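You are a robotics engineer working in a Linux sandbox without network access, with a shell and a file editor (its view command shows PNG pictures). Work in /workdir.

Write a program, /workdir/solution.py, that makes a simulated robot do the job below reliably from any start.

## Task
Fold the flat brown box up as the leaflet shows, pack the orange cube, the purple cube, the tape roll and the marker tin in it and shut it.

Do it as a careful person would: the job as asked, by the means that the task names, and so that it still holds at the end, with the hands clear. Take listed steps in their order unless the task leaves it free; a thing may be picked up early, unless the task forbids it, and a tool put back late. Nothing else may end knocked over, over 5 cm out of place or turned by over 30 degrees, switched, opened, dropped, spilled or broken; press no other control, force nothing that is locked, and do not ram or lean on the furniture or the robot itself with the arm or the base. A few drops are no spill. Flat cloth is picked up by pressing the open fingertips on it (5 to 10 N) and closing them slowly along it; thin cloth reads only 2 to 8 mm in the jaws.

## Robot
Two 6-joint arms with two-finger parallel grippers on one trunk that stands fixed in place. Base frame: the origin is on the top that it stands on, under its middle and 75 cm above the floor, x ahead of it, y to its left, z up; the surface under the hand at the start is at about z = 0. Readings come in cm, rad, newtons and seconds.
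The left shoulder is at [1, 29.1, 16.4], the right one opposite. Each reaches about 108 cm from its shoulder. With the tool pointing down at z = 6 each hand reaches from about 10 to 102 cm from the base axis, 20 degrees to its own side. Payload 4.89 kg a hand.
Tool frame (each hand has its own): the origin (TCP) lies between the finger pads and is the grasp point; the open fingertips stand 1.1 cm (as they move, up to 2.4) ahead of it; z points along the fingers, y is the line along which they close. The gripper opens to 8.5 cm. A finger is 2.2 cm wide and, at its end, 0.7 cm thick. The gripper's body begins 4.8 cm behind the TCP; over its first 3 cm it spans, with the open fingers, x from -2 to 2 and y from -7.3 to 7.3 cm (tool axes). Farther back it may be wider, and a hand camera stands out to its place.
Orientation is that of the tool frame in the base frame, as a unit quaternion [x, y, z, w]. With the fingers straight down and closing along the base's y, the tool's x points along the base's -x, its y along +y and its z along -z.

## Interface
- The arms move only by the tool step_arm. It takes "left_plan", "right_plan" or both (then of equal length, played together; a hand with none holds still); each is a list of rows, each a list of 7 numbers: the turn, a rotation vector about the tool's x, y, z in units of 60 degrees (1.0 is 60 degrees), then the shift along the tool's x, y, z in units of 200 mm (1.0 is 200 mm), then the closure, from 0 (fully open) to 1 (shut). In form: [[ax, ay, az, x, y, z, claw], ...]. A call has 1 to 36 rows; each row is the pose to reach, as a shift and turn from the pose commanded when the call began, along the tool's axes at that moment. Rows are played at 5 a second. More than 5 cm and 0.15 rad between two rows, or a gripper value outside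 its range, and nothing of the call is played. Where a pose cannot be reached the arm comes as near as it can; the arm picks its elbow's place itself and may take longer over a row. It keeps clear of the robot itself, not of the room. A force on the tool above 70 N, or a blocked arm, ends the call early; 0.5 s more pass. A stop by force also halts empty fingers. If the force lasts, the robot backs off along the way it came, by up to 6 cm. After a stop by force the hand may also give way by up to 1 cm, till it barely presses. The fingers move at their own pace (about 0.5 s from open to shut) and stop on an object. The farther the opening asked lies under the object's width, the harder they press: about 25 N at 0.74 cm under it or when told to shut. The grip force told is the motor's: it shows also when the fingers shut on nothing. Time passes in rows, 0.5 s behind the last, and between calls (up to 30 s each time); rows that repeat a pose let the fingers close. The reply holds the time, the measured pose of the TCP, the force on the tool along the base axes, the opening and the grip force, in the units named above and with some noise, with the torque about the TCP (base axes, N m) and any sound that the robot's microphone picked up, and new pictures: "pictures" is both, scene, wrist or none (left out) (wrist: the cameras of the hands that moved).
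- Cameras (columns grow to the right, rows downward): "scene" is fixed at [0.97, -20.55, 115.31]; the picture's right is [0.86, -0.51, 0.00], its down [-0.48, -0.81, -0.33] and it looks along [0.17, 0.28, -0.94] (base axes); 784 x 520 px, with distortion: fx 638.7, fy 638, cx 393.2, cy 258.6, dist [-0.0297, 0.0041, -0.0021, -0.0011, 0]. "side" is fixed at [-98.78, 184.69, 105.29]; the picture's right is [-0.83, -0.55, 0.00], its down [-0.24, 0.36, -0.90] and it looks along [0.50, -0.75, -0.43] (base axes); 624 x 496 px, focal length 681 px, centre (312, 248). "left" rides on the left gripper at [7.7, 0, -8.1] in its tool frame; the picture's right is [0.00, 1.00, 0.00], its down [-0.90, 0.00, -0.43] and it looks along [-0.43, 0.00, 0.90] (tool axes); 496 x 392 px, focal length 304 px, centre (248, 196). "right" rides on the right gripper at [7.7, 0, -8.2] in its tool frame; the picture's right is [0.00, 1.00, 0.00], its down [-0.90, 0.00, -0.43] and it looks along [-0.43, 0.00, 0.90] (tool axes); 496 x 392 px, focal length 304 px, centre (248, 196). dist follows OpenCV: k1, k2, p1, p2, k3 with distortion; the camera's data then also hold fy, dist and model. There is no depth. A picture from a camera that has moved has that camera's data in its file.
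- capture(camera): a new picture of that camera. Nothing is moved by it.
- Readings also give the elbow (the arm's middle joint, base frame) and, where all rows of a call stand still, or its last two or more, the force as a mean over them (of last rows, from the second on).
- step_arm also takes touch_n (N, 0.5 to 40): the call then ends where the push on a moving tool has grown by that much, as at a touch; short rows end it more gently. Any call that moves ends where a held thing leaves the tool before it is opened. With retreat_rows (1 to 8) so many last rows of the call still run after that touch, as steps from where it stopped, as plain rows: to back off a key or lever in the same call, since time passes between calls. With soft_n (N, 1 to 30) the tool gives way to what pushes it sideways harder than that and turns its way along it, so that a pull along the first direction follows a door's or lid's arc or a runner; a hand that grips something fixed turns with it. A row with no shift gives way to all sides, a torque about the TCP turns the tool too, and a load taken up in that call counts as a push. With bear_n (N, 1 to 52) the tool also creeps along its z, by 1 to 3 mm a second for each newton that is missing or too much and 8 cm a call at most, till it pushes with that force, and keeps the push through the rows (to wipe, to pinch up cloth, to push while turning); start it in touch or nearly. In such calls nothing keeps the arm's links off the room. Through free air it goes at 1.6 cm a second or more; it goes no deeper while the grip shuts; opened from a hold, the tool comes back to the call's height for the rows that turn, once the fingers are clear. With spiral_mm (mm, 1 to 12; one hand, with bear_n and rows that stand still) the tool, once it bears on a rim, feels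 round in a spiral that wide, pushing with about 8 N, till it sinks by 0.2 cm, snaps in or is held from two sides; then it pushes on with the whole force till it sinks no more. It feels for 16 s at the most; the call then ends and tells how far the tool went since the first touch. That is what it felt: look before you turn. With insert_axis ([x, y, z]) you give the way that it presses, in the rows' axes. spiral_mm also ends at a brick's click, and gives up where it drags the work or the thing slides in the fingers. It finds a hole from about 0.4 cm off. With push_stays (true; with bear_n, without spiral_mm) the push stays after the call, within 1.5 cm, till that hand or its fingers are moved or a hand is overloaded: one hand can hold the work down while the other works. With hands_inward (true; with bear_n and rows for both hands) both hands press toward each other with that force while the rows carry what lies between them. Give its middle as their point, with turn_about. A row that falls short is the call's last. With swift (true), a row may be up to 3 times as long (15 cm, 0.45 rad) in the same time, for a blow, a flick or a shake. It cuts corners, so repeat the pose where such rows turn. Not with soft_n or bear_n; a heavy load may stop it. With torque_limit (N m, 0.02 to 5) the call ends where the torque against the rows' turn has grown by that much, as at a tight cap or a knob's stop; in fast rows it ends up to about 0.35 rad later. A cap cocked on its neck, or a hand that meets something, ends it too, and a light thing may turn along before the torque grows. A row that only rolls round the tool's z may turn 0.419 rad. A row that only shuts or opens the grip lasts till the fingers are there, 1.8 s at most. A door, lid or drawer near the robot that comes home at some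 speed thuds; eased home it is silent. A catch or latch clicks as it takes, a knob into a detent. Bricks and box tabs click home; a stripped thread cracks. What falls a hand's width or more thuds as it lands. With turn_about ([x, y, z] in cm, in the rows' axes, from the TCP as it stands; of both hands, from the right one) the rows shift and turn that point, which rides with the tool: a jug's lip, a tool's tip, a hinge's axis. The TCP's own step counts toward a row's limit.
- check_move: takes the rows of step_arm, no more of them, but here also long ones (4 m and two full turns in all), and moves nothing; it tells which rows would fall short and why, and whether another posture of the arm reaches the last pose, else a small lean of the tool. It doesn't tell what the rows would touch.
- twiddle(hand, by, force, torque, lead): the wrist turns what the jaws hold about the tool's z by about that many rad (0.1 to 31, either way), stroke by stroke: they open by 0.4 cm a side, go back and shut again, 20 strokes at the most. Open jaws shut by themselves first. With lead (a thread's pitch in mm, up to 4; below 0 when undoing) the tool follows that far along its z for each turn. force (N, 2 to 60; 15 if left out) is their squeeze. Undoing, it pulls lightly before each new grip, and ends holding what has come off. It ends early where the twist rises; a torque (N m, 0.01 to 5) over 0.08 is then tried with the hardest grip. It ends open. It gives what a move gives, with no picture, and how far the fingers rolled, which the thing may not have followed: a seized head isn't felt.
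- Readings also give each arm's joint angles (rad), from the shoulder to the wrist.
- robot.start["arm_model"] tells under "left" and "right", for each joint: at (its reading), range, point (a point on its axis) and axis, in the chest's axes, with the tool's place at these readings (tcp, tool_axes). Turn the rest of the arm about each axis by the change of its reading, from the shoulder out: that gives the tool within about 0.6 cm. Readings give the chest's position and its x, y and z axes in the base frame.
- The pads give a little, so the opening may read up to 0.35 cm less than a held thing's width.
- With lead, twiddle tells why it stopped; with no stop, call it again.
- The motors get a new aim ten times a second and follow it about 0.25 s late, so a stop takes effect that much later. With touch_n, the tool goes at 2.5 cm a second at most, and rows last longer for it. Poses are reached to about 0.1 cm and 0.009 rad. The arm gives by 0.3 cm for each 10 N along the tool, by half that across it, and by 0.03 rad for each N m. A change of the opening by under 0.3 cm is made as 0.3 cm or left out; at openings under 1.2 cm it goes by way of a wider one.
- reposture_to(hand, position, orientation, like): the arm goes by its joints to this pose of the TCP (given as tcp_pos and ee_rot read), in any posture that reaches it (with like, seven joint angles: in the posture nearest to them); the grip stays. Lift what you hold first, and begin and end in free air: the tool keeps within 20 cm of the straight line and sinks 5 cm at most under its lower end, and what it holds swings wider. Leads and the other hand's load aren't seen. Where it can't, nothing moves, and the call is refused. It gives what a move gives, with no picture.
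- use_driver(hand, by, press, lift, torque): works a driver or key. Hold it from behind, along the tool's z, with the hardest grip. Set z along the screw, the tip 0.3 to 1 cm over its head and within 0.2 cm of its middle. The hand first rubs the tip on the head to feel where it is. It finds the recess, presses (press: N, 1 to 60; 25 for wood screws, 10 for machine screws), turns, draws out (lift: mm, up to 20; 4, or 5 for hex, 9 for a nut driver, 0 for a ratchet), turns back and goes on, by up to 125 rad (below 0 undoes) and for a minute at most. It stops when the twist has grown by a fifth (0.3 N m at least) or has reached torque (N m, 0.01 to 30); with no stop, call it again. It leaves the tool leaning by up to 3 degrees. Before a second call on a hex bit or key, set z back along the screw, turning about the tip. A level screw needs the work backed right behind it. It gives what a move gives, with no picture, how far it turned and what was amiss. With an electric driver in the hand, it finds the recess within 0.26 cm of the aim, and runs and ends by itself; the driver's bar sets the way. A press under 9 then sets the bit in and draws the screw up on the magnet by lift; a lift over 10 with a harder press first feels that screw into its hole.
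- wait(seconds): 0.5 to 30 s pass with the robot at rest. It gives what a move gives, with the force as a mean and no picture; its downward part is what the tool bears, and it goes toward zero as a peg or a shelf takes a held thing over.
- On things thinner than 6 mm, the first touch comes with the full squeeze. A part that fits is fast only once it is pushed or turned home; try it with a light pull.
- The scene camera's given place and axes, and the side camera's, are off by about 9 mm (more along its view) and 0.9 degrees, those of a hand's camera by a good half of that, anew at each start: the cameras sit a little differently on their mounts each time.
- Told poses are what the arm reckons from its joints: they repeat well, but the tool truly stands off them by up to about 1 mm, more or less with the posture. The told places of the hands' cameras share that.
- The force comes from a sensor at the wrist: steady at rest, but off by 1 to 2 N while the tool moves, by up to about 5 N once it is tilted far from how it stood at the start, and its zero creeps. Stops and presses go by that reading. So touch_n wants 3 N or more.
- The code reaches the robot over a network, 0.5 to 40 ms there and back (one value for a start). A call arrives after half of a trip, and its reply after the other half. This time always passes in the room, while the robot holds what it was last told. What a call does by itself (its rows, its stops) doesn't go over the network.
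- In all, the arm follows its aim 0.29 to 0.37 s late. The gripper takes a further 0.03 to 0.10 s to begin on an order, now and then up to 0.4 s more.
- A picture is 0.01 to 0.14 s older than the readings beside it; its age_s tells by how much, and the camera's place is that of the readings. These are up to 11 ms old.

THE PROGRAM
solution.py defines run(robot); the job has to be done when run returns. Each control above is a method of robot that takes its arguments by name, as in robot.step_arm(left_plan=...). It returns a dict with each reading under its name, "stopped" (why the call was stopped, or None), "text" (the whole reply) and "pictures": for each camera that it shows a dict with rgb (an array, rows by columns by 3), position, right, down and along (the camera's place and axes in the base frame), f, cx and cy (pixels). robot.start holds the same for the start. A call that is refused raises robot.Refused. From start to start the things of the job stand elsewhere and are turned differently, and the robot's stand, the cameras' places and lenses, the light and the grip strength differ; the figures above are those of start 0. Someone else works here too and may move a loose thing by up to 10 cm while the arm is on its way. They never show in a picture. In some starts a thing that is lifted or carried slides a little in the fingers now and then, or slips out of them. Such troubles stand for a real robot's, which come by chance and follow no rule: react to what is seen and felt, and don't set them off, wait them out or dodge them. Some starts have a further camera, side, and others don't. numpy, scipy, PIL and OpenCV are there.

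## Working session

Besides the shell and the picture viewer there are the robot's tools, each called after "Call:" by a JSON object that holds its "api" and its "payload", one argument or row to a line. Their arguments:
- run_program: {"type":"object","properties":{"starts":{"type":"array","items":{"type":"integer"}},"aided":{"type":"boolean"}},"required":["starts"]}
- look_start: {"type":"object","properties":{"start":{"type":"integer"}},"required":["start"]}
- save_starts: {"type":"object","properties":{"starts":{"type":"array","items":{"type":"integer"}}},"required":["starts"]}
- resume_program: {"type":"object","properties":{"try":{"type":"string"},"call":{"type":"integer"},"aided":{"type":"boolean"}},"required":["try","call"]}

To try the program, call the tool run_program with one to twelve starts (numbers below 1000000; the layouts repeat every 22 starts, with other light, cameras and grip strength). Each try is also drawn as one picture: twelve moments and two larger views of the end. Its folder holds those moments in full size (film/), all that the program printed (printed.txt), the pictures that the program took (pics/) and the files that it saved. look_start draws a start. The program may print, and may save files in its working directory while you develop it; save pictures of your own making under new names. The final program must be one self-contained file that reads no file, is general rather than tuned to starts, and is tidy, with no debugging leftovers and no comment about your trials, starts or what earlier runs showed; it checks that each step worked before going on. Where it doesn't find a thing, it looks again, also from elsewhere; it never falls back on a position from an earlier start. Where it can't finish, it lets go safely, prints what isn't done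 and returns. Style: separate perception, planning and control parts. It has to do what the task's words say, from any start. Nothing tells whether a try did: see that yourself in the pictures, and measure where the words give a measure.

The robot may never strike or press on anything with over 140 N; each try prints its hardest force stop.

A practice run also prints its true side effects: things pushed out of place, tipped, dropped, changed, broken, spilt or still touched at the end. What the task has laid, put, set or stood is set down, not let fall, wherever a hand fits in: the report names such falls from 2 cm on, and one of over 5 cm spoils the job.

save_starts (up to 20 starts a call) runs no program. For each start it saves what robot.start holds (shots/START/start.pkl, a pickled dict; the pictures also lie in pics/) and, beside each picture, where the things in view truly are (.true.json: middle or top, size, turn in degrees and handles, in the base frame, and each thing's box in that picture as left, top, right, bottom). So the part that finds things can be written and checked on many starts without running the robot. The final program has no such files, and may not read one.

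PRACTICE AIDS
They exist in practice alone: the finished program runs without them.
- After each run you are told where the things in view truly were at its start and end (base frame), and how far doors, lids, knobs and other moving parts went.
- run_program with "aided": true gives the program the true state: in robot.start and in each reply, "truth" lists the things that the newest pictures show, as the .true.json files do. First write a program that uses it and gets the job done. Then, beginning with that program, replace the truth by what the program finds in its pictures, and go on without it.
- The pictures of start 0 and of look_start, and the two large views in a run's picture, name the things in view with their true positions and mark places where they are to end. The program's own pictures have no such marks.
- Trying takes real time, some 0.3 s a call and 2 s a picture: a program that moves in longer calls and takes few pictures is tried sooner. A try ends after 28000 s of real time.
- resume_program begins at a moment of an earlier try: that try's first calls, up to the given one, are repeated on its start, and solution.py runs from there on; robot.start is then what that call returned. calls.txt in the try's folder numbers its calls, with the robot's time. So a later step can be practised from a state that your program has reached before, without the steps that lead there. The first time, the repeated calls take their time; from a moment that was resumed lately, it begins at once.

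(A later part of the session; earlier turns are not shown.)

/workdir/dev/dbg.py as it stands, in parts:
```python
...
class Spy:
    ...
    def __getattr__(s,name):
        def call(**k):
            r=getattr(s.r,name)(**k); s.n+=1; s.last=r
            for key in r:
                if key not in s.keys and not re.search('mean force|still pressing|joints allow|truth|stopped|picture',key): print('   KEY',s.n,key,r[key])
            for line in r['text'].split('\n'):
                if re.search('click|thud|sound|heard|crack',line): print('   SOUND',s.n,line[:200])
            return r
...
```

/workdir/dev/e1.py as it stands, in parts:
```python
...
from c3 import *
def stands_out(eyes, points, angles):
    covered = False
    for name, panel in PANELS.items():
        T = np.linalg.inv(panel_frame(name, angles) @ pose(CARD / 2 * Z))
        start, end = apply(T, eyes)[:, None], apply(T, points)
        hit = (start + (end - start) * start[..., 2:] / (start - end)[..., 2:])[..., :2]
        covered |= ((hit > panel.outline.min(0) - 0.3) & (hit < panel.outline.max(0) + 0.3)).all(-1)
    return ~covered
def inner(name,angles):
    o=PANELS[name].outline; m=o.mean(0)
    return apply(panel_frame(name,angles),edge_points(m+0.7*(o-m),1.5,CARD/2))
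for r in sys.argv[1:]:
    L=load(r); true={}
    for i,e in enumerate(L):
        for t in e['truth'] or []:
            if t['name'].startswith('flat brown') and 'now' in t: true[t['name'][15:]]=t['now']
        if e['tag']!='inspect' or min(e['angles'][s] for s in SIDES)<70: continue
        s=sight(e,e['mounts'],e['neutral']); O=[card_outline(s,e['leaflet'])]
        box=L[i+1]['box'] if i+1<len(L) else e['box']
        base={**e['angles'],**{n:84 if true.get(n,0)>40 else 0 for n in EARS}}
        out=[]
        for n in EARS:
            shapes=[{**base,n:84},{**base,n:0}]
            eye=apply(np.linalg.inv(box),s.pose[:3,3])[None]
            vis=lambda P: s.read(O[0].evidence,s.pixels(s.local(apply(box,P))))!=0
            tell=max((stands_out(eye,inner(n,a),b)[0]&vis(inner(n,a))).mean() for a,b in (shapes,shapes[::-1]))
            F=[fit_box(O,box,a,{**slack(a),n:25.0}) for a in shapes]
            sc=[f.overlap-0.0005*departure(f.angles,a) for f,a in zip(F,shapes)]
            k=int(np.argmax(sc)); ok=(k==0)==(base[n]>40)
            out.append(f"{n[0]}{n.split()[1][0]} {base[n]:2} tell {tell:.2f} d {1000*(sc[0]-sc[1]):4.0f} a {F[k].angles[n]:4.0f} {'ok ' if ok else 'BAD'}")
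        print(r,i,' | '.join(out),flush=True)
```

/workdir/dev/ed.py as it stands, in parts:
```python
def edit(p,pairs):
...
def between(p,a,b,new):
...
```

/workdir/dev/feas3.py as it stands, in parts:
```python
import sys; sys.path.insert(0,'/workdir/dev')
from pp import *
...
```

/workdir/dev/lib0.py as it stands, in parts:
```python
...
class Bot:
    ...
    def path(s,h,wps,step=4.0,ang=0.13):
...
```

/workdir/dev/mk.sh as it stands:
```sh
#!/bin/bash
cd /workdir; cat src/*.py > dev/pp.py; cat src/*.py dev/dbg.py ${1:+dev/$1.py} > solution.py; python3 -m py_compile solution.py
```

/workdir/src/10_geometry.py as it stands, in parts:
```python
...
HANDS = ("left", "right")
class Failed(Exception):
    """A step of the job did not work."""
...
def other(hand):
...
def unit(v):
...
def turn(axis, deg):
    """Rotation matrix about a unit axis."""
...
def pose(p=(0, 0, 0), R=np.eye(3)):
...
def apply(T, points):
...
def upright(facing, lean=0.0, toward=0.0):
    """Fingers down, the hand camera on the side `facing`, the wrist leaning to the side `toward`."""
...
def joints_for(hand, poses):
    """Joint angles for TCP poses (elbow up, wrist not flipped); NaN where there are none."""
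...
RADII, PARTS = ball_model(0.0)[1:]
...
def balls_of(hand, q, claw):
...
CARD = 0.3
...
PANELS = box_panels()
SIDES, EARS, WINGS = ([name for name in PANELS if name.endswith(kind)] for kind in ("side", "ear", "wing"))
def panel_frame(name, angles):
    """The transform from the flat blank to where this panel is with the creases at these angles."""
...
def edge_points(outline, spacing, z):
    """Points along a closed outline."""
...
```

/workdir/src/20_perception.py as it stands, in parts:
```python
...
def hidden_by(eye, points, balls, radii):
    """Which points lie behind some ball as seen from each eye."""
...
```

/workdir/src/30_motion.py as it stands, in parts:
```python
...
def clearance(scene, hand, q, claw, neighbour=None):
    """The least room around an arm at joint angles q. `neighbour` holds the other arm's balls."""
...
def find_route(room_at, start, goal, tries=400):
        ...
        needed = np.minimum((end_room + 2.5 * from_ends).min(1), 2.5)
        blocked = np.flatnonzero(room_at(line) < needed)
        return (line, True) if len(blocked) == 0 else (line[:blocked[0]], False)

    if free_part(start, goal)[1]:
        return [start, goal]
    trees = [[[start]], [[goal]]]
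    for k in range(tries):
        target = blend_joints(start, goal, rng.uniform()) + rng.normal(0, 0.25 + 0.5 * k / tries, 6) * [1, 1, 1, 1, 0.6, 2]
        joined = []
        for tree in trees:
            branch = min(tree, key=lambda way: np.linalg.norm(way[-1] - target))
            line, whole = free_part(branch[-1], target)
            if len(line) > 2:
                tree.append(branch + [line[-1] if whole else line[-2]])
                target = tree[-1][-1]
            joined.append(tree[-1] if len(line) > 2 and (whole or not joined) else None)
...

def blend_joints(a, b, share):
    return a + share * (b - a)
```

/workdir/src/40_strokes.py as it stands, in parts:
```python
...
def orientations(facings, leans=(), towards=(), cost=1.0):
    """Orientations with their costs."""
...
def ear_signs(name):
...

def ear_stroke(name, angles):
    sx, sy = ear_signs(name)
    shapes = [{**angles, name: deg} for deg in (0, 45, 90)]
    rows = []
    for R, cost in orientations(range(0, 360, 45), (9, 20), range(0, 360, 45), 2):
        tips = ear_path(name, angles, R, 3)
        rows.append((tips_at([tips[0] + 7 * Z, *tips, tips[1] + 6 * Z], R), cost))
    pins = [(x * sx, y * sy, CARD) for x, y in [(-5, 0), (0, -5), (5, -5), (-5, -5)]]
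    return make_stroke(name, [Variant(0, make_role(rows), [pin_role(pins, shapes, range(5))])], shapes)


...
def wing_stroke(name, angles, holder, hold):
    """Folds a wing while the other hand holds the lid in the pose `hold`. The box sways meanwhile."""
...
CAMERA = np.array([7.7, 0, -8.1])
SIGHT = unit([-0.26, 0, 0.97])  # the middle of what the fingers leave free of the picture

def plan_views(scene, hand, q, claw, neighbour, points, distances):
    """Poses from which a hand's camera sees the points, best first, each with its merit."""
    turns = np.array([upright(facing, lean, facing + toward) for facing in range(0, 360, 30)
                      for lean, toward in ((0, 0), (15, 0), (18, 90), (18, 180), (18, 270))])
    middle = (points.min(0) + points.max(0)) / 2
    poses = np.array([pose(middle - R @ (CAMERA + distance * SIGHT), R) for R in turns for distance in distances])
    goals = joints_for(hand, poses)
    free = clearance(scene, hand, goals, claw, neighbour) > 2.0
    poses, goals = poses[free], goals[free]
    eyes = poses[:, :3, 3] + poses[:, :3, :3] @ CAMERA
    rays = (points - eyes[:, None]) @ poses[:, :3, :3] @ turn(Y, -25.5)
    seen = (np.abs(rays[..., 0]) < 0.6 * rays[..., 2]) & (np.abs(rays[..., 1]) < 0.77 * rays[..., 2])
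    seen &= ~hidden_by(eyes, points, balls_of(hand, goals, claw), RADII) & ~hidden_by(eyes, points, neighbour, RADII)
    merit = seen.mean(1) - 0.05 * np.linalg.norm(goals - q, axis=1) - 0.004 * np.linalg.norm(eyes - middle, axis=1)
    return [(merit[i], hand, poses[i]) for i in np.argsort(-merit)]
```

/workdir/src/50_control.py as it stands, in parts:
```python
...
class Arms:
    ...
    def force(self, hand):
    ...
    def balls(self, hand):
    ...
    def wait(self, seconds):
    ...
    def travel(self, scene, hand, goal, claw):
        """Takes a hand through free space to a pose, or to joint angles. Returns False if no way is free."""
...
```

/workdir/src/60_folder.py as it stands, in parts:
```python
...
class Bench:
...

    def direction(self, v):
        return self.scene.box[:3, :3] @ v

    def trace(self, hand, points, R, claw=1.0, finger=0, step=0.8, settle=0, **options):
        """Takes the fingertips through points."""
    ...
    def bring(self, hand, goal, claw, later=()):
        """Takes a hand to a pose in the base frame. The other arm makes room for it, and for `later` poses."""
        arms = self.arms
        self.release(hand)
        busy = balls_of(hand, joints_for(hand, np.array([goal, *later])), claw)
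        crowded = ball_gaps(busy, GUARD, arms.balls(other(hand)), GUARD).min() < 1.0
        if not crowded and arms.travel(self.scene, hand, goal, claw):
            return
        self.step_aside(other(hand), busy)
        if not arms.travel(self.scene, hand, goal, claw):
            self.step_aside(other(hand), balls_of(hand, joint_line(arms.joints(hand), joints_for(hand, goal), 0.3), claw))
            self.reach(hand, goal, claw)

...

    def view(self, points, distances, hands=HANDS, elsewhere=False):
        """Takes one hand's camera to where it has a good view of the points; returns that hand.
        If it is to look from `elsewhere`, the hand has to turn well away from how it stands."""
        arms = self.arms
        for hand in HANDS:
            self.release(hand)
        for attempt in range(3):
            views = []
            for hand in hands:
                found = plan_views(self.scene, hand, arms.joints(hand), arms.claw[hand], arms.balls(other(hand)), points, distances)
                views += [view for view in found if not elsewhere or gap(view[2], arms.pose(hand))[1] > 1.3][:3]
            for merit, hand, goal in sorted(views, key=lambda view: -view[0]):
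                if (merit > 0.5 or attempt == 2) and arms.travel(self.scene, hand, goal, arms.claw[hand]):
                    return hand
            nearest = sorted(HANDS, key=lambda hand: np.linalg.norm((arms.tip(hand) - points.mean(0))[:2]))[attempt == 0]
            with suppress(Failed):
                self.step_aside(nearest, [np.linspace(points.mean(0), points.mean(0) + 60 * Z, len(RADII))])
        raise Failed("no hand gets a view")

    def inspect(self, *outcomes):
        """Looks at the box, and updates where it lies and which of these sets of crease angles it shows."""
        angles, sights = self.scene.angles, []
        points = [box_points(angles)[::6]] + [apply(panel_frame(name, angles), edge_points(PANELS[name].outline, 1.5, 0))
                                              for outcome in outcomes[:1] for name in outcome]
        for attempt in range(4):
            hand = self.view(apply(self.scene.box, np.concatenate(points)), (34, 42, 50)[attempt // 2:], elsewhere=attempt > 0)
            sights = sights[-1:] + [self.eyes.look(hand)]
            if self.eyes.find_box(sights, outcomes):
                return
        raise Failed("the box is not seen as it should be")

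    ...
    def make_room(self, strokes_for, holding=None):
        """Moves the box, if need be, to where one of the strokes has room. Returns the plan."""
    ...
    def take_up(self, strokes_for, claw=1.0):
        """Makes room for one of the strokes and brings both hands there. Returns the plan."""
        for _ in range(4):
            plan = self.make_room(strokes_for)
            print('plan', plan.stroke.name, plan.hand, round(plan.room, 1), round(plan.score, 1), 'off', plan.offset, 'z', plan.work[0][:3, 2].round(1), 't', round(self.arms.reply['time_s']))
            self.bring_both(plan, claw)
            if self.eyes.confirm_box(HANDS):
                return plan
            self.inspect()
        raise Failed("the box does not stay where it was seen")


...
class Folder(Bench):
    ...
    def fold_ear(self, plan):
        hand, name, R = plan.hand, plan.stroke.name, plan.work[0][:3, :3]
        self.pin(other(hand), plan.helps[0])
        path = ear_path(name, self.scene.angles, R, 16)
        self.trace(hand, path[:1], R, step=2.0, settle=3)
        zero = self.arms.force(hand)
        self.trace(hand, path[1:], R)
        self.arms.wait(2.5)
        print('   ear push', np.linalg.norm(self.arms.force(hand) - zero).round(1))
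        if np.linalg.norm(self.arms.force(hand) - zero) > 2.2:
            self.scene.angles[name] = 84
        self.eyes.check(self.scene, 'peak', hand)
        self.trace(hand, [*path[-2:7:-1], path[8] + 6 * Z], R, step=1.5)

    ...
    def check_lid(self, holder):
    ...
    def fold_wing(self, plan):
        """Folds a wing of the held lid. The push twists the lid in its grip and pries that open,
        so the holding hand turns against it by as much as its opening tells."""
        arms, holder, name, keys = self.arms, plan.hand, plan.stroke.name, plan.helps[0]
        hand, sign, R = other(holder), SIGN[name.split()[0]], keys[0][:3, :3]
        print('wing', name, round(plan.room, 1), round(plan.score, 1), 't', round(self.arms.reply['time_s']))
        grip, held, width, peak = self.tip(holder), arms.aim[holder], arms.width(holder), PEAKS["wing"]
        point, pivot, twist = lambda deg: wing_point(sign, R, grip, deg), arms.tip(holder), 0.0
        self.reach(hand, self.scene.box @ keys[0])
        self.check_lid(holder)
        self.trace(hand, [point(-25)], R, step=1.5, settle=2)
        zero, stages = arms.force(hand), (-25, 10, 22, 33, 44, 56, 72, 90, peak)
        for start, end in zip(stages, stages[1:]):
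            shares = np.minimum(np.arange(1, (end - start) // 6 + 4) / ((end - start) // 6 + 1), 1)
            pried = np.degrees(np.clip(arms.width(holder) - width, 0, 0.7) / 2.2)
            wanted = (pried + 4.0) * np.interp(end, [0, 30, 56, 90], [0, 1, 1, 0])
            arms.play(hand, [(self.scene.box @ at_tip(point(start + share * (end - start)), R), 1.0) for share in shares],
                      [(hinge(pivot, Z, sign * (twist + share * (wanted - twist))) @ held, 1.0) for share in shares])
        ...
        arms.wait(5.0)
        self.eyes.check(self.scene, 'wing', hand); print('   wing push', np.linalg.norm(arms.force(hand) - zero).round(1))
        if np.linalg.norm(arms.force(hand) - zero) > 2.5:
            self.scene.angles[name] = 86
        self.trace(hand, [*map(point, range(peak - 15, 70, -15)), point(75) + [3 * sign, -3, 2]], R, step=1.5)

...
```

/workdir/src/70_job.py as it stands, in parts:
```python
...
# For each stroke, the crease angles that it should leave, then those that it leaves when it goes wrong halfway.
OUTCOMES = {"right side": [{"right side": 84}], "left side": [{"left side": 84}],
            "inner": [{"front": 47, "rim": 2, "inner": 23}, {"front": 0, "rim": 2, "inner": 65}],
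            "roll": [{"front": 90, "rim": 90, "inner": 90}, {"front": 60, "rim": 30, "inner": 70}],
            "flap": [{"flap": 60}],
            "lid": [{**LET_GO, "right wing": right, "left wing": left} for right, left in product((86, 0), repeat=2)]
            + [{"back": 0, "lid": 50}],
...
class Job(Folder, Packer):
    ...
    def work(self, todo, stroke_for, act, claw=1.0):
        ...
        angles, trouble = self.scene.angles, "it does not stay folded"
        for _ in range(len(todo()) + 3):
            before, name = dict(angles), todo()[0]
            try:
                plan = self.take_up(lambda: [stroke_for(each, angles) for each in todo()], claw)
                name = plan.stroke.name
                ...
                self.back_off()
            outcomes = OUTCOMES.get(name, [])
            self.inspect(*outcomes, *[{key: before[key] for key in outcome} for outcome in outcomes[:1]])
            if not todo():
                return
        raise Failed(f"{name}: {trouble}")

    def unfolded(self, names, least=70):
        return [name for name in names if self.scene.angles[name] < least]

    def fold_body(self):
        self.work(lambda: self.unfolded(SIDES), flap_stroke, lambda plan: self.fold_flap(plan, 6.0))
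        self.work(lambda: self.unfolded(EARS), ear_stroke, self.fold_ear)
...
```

View /workdir/view/a.png

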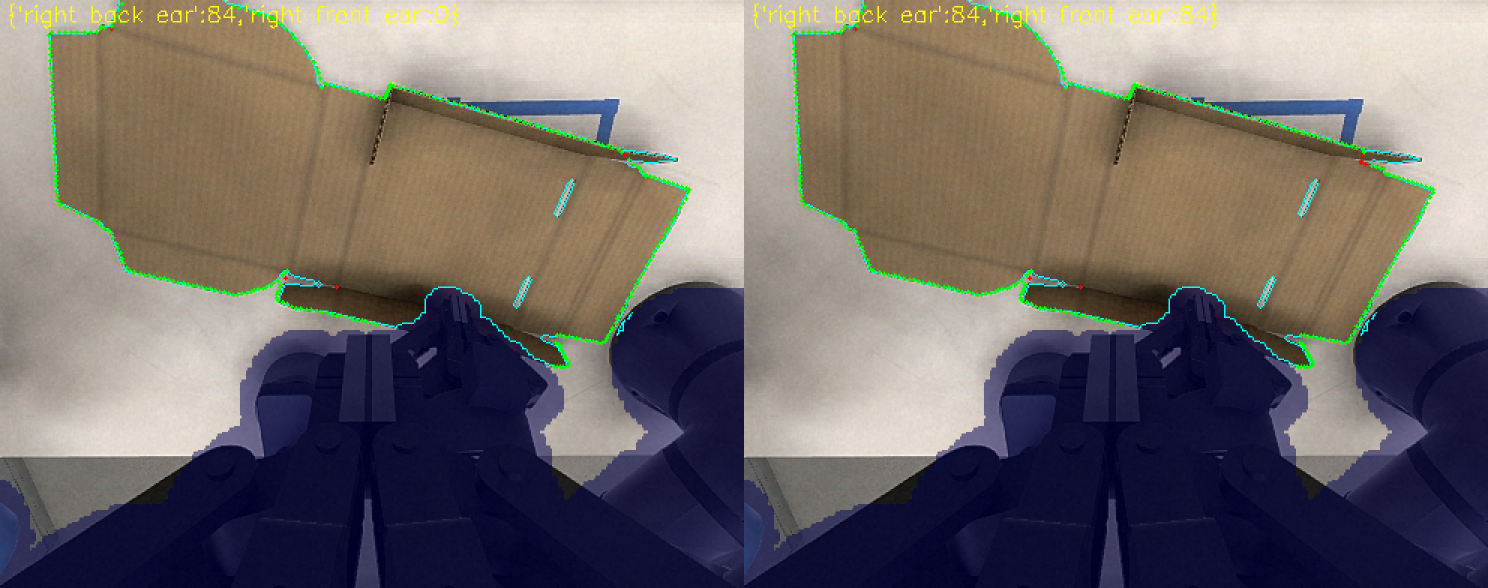

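```bash
cd /workdir && cat dev/ed.py && cat > /tmp/e.py <<'EOF'
import sys; sys.path.insert(0,'/workdir/dev')
from ed import *
edit('src/40_strokes.py',[
("""def ear_stroke(name, angles):
    sx, sy = ear_signs(name)
    shapes = [{**angles, name: deg} for deg in (0, 45, 90)]
    rows = []
    for R, cost in orientations(range(0, 360, 45), (9, 20), range(0, 360, 45), 2):
""","""def ear_stroke(name, angles):
    \"\"\"Sweeps an ear inward. The wrist may only lean outward: fingers that overhang the ear would jam it.\"\"\"
    sx, sy = ear_signs(name)
    shapes = [{**angles, name: deg} for deg in (0, 45, 90)]
    rows, outward = [], np.degrees(np.arctan2(sy, sx))
    for R, cost in orientations(range(0, 360, 45), (9, 20), outward + np.array([-45, 0, 45]), 2):
"""),
])
between('src/40_strokes.py','def plan_views(','    return [(merit[i], hand, poses[i])','''def stands_out(eyes, points, angles):
    """Which points have no part of the box, in this shape, before or behind them as seen from each eye."""
    covered = False
    for name, panel in PANELS.items():
        T = np.linalg.inv(panel_frame(name, angles) @ pose(CARD / 2 * Z))
        start, end = apply(T, eyes)[:, None], apply(T, points)
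        hit = (start + (end - start) * start[..., 2:] / (start - end)[..., 2:])[..., :2]
        covered |= ((hit > panel.outline.min(0) - 0.3) & (hit < panel.outline.max(0) + 0.3)).all(-1)
    return ~covered


def telltale_area(box, eyes, shows, shapes):
    """The area by which the outlines of two shapes of the box differ as seen from each eye."""
    eyes, area = apply(np.linalg.inv(box), eyes), 0.0
    for (angles, others), (name, panel) in product((shapes, shapes[::-1]), PANELS.items()):
        frame, middle = panel_frame(name, angles), panel.outline.mean(0)
        if not np.allclose(frame, panel_frame(name, others), atol=0.1):
            points = apply(frame, edge_points(middle + 0.7 * (panel.outline - middle), 2.5, CARD / 2))
            facing = np.abs(unit(points - eyes[:, None]) @ frame[:3, 2])
            telling = stands_out(eyes, points, others) & shows(apply(box, points))
            area += np.ptp(panel.outline, axis=0).prod() * (facing * telling).mean(1)
    return area


def plan_views(scene, hand, q, claw, neighbour, points, distances, shapes):
    """Poses from which a hand's camera sees the points and can tell the first of some shapes of the box
    from the others. They come best first, each with its merit."""
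    turns = np.array([upright(facing, lean, facing + toward) for facing in range(0, 360, 30)
                      for lean, toward in ((0, 0), (15, 0), (18, 90), (18, 180), (18, 270))])
    middle = (points.min(0) + points.max(0)) / 2
    poses = np.array([pose(middle - R @ (CAMERA + distance * SIGHT), R) for R in turns for distance in distances])
    goals = joints_for(hand, poses)
    free = clearance(scene, hand, goals, claw, neighbour) > 2.0
    poses, goals = poses[free], goals[free]
    eyes, own = poses[:, :3, 3] + poses[:, :3, :3] @ CAMERA, balls_of(hand, goals, claw)

    def shows(points):
        rays = (points - eyes[:, None]) @ poses[:, :3, :3] @ turn(Y, -25.5)
        framed = (np.abs(rays[..., 0]) < 0.6 * rays[..., 2]) & (np.abs(rays[..., 1]) < 0.77 * rays[..., 2])
        return framed & ~hidden_by(eyes, points, own, RADII + 0.3) & ~hidden_by(eyes, points, neighbour, RADII + 0.8)

    telling = 1.0
    for shape in shapes[1:]:
        telling = np.minimum(telling, 0.4 + telltale_area(scene.box, eyes, shows, (shapes[0], shape)) / 12)
    merit = telling * shows(points).mean(1) - 0.05 * np.linalg.norm(goals - q, axis=1)
    merit -= 0.004 * np.linalg.norm(eyes - middle, axis=1)
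''')
edit('src/60_folder.py',[
("def view(self, points, distances, hands=HANDS, elsewhere=False):","def view(self, points, distances, hands=HANDS, elsewhere=False, shapes=()):"),
("arms.balls(other(hand)), points, distances)\n","arms.balls(other(hand)),\n                                   points, distances, shapes)\n"),
("""                if (merit > 0.5 or attempt == 2) and arms.travel(self.scene, hand, goal, arms.claw[hand]):
""","""                if (merit > 0.45 or attempt == 2) and arms.travel(self.scene, hand, goal, arms.claw[hand]):
                    print('   view', hand, round(merit, 2), attempt)
"""),
("""            hand = self.view(apply(self.scene.box, np.concatenate(points)), (34, 42, 50)[attempt // 2:], elsewhere=attempt > 0)
""","""            hand = self.view(apply(self.scene.box, np.concatenate(points)), (34, 42, 50)[attempt // 2:],
                             elsewhere=attempt > 0, shapes=[{**angles, **outcome} for outcome in outcomes])
"""),
("""        self.trace(hand, path[:1], R, step=2.0, settle=3)
        zero = self.arms.force(hand)
        self.trace(hand, path[1:], R)
        self.arms.wait(2.5)
        print('   ear push', np.linalg.norm(self.arms.force(hand) - zero).round(1))
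        if np.linalg.norm(self.arms.force(hand) - zero) > 2.2:
            self.scene.angles[name] = 84
""","""        self.trace(hand, path[:1], R, step=2.0, settle=1)
        if self.trace(hand, path[1:], R, touch_n=12.0):
            raise Failed("the ear is caught")
        self.arms.wait(2.5)
        self.scene.angles[name] = 84
"""),
("""        zero, stages = arms.force(hand), (-25, 10, 22, 33, 44, 56, 72, 90, peak)
""","""        zero, stages = arms.force(hand), (-25, 10, 22, 33, 44, 56, 72, 90, peak)
"""),
("""        if np.linalg.norm(arms.force(hand) - zero) > 2.5:
            self.scene.angles[name] = 86
""","""        self.scene.angles[name] = 86
"""),
("""            for _ in range(4):
                wings = [name for name in WINGS if scene.angles[name] < 70]
                if wings:
                    self.check_lid(hand)
                    self.fold_wing(self.make_room(lambda: [wing_stroke(name, scene.angles, hand, hold) for name in wings], (hand, hold)))
""","""            while wings := self.unfolded(WINGS):
                self.check_lid(hand)
                strokes = [wing_stroke(name, scene.angles, hand, hold) for name in wings]
                self.fold_wing(self.make_room(lambda: strokes, (hand, hold)))
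"""),
("""    def direction(self, v):
""","""    def unfolded(self, names, least=70):
        return [name for name in names if self.scene.angles[name] < least]

    def direction(self, v):
"""),
])
edit('src/70_job.py',[
("""    def unfolded(self, names, least=70):
        return [name for name in names if self.scene.angles[name] < least]

""",""),
("""OUTCOMES = {"right side": [{"right side": 84}], "left side": [{"left side": 84}],
""","""OUTCOMES = {**{name: [{name: 84}] for name in SIDES + EARS},
"""),
("""        for _ in range(len(todo()) + 3):
            before, name""","""        for _ in range(len(todo()) + 3):
            if not todo():
                break
            before, name"""),
("""            if not todo():
                return
        raise Failed(f"{name}: {trouble}")
""","""        if todo():
            raise Failed(f"{todo()[0]}: {trouble}")
"""),
("outcomes = OUTCOMES.get(name, [])","outcomes = OUTCOMES[name]"),
])
edit('src/30_motion.py',[("""target = blend_joints(start, goal, rng.uniform()) + rng""","""target = start + rng.uniform() * (goal - start) + rng"""),("""

def blend_joints(a, b, share):
    return a + share * (b - a)
""","")])
edit('dev/dbg.py',[("mean force|still pressing","taken|stops so far|mean force|still pressing")])
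EOF
python3 /tmp/e.py && bash dev/mk.sh && sed -n '/^def plan_views/,$p' src/40_strokes.py | tail -8; cat dev/feas3.py
```

```text
def edit(p,pairs):
    p='/workdir/'+p; s=open(p).read()
    for a,b in pairs:
        assert s.count(a)==1,(a,s.count(a))
        s=s.replace(a,b)
    open(p,'w').write(s)
def between(p,a,b,new):
    p='/workdir/'+p; s=open(p).read(); assert s.count(a)==1,(a,s.count(a)); i=s.index(a); j=s.index(b,i+1) if b else len(s)
    open(p,'w').write(s[:i]+new+s[j:])
        return framed & ~hidden_by(eyes, points, own, RADII + 0.3) & ~hidden_by(eyes, points, neighbour, RADII + 0.8)

    telling = 1.0
    for shape in shapes[1:]:
        telling = np.minimum(telling, 0.4 + telltale_area(scene.box, eyes, shows, (shapes[0], shape)) / 12)
    merit = telling * shows(points).mean(1) - 0.05 * np.linalg.norm(goals - q, axis=1)
    merit -= 0.004 * np.linalg.norm(eyes - middle, axis=1)
    return [(merit[i], hand, poses[i]) for i in np.argsort(-merit)]
import sys; sys.path.insert(0,'/workdir/dev')
from pp import *
import json,glob,time,io,contextlib
np.set_printoptions(precision=2,suppress=True,linewidth=200)
def short(n): return n.replace('right ','R').replace('left ','L').replace('front ear','FE').replace('back ear','BE')
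def truth(st):
    sc=Scene()
    for f in sorted(glob.glob(f'/workdir/shots/{st}/pics/*.true.json')):
        t=json.load(open(f))
        for t in (t if isinstance(t,list) else t['things']):
            n=t['name']
            if n=='flat brown box': sc.box=planar(*t['centre'][:2],t['yaw'])
            elif n=='flat box leaflet': sc.leaflet=planar(*t['centre'][:2],t['yaw']+90)@pose([-LEAFLET_DEPTH/2,0,0])
            elif n in GOODS: sc.goods[n]=shifted(planar(*t['centre'][:2],t['yaw']),.4*Z)
            elif n=='goods tray': sc.tray=planar(*t['centre'][:2],t['yaw'])
    if st==8: sc.goods['tape roll']=shifted(planar(4.4,-26.4,16),.4*Z)
    if sc.tray is None: sc.tray=planar(*np.mean([T[:2,3] for T in sc.goods.values()],0),yaw_of(sc.goods['tape roll']))
    B=sc.box[1,3]<0; dx=5*(sc.box[1,3]>0 and st not in (8,15)); dy=45*(not B)
    blocks=((planar(48.1+dx,10.1+dy,0),np.array([5.5,5.5,8])),(planar(28.3+dx,43.3+dy,-4),np.array([13,10,3.])),(planar(43.6+dx,-83.6+dy,142),np.array([5.5,8,9.])),(planar(77+dx,-39.8+dy,0),np.array([16,20,9.])))
    sc.clutter=Clutter(blocks_distance(GROUND,blocks)<0,9.0)
    return sc
def load(st):
    if st<100: return truth(st)
    rng=np.random.default_rng(st); B=st%4==3; pool=[3,7,11,17] if B else [k for k in range(20) if k not in (3,7,11,17)]
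    while True:
        sc,a,b=(truth(int(k)) for k in rng.choice(pool,3)); j=lambda s:planar(*rng.normal(0,[s,s,3*s]))
        sc.box=sc.box@j(1.5); sc.leaflet=a.leaflet@j(1.5); J=b.tray@j(1.5)@np.linalg.inv(b.tray); sc.tray=J@b.tray; sc.goods={n:J@T for n,T in b.goods.items()}
        rim=apply(sc.tray,ring(TRAY_SIZE/2,.5,40,True)); lf=apply(sc.leaflet,LEAFLET_SOLID)
        if sc.furniture_distance(apply(sc.box,box_points(sc.angles))).min()>2 and leaflet_distance(rim,sc.leaflet).min()>2 and sc.clutter.distance(rim).min()>0 and sc.clutter.distance(lf).min()>0 and rod_distance(rim,footprints(8)).min()>-1 and sc.box[0,3]>7 and lf[:,0].min()>27: return sc
class FakeArms:
    reply={'time_s':0}
class Dry(Bench):
    moves=0
    def note(s,tag): s.moves+=1; s.out.append(f'{tag}({s.scene.box[0,3]:.0f},{s.scene.box[1,3]:.0f},{yaw_of(s.scene.box):.0f})')
    def slide(s,way):
        hand,keys,count,claw=plan_slide(s.scene,way)
        if hand is None: raise Failed('no slide')
        s.scene.box=way[count-1]; s.note('>' if count==len(way) else '>part')
    def tow(s,way,*a): s.scene.box=way[-1]; s.note('tow')
    def inspect(s,*a): pass
def dry(st):
    sc=load(st); A=sc.angles; D=Dry(FakeArms,sc,None); D.out=[]; t0=time.time()
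    def go(f,*a):
        with contextlib.redirect_stdout(io.StringIO()): p=D.make_room(f,*a)
        D.out.append(f'{short(p.stroke.name)[:6]}:{p.hand[0]}{p.room:.1f}'+('!!' if p.room<.8 else '')); return p
    try:
        while (t:=[n for n in ('right side','left side') if A[n]<70]): A[go(lambda:[flap_stroke(n,A) for n in t]).stroke.name]=84
        while (t:=[n for n in PANELS if 'ear' in n and A[n]<70]): A[go(lambda:[ear_stroke(n,A) for n in t]).stroke.name]=84
        go(lambda:[flap_stroke('inner',A)]); A.update(front=47,inner=23)
        go(lambda:[roll_stroke('roll',A)]); A.update(front=90,inner=90,rim=90)
        go(lambda:[flap_stroke('flap',A)]); A['flap']=62
        p=go(lambda:[lid_stroke('lid',A)]); A.update(HELD); H=(p.hand,p.work[-1])
        while (t:=[n for n in PANELS if 'wing' in n and A[n]<70]): A[go(lambda:[wing_stroke(n,A,*H) for n in t],H).stroke.name]=86
        A.update(LET_GO)
        while sc.goods:
            n=next(n for n in GOODS if n in sc.goods); p=go(lambda:[pack_stroke(sc,n)]); del sc.goods[n]; sc.packed[n]=pose([*apply(p.work[1],[0,0,1.5])[:2],CARD])
        go(lambda:[shut_stroke('shut',A)])
    except Failed as e: D.out.append('FAILED '+str(e))
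    print(st,D.moves,f'{time.time()-t0:.0f}s',' '.join(D.out),flush=True)
if __name__=='__main__':
    for st in map(int,sys.argv[1:]): dry(st)
```

```bash
cd /workdir && cp dev/pp.py /tmp/pp_snapshot.py && (OMP_NUM_THREADS=1 nohup python3 dev/feas3.py 1 3 4 9 15 0 2 5 8 10 12 13 14 > feas/a.txt 2>&1 &) ; (OMP_NUM_THREADS=1 nohup python3 dev/feas3.py 6 7 11 16 17 18 19 100 101 102 103 104 105 106 107 108 109 110 111 112 113 114 115 > feas/b.txt 2>&1 &)
```

```text
(no output)
```

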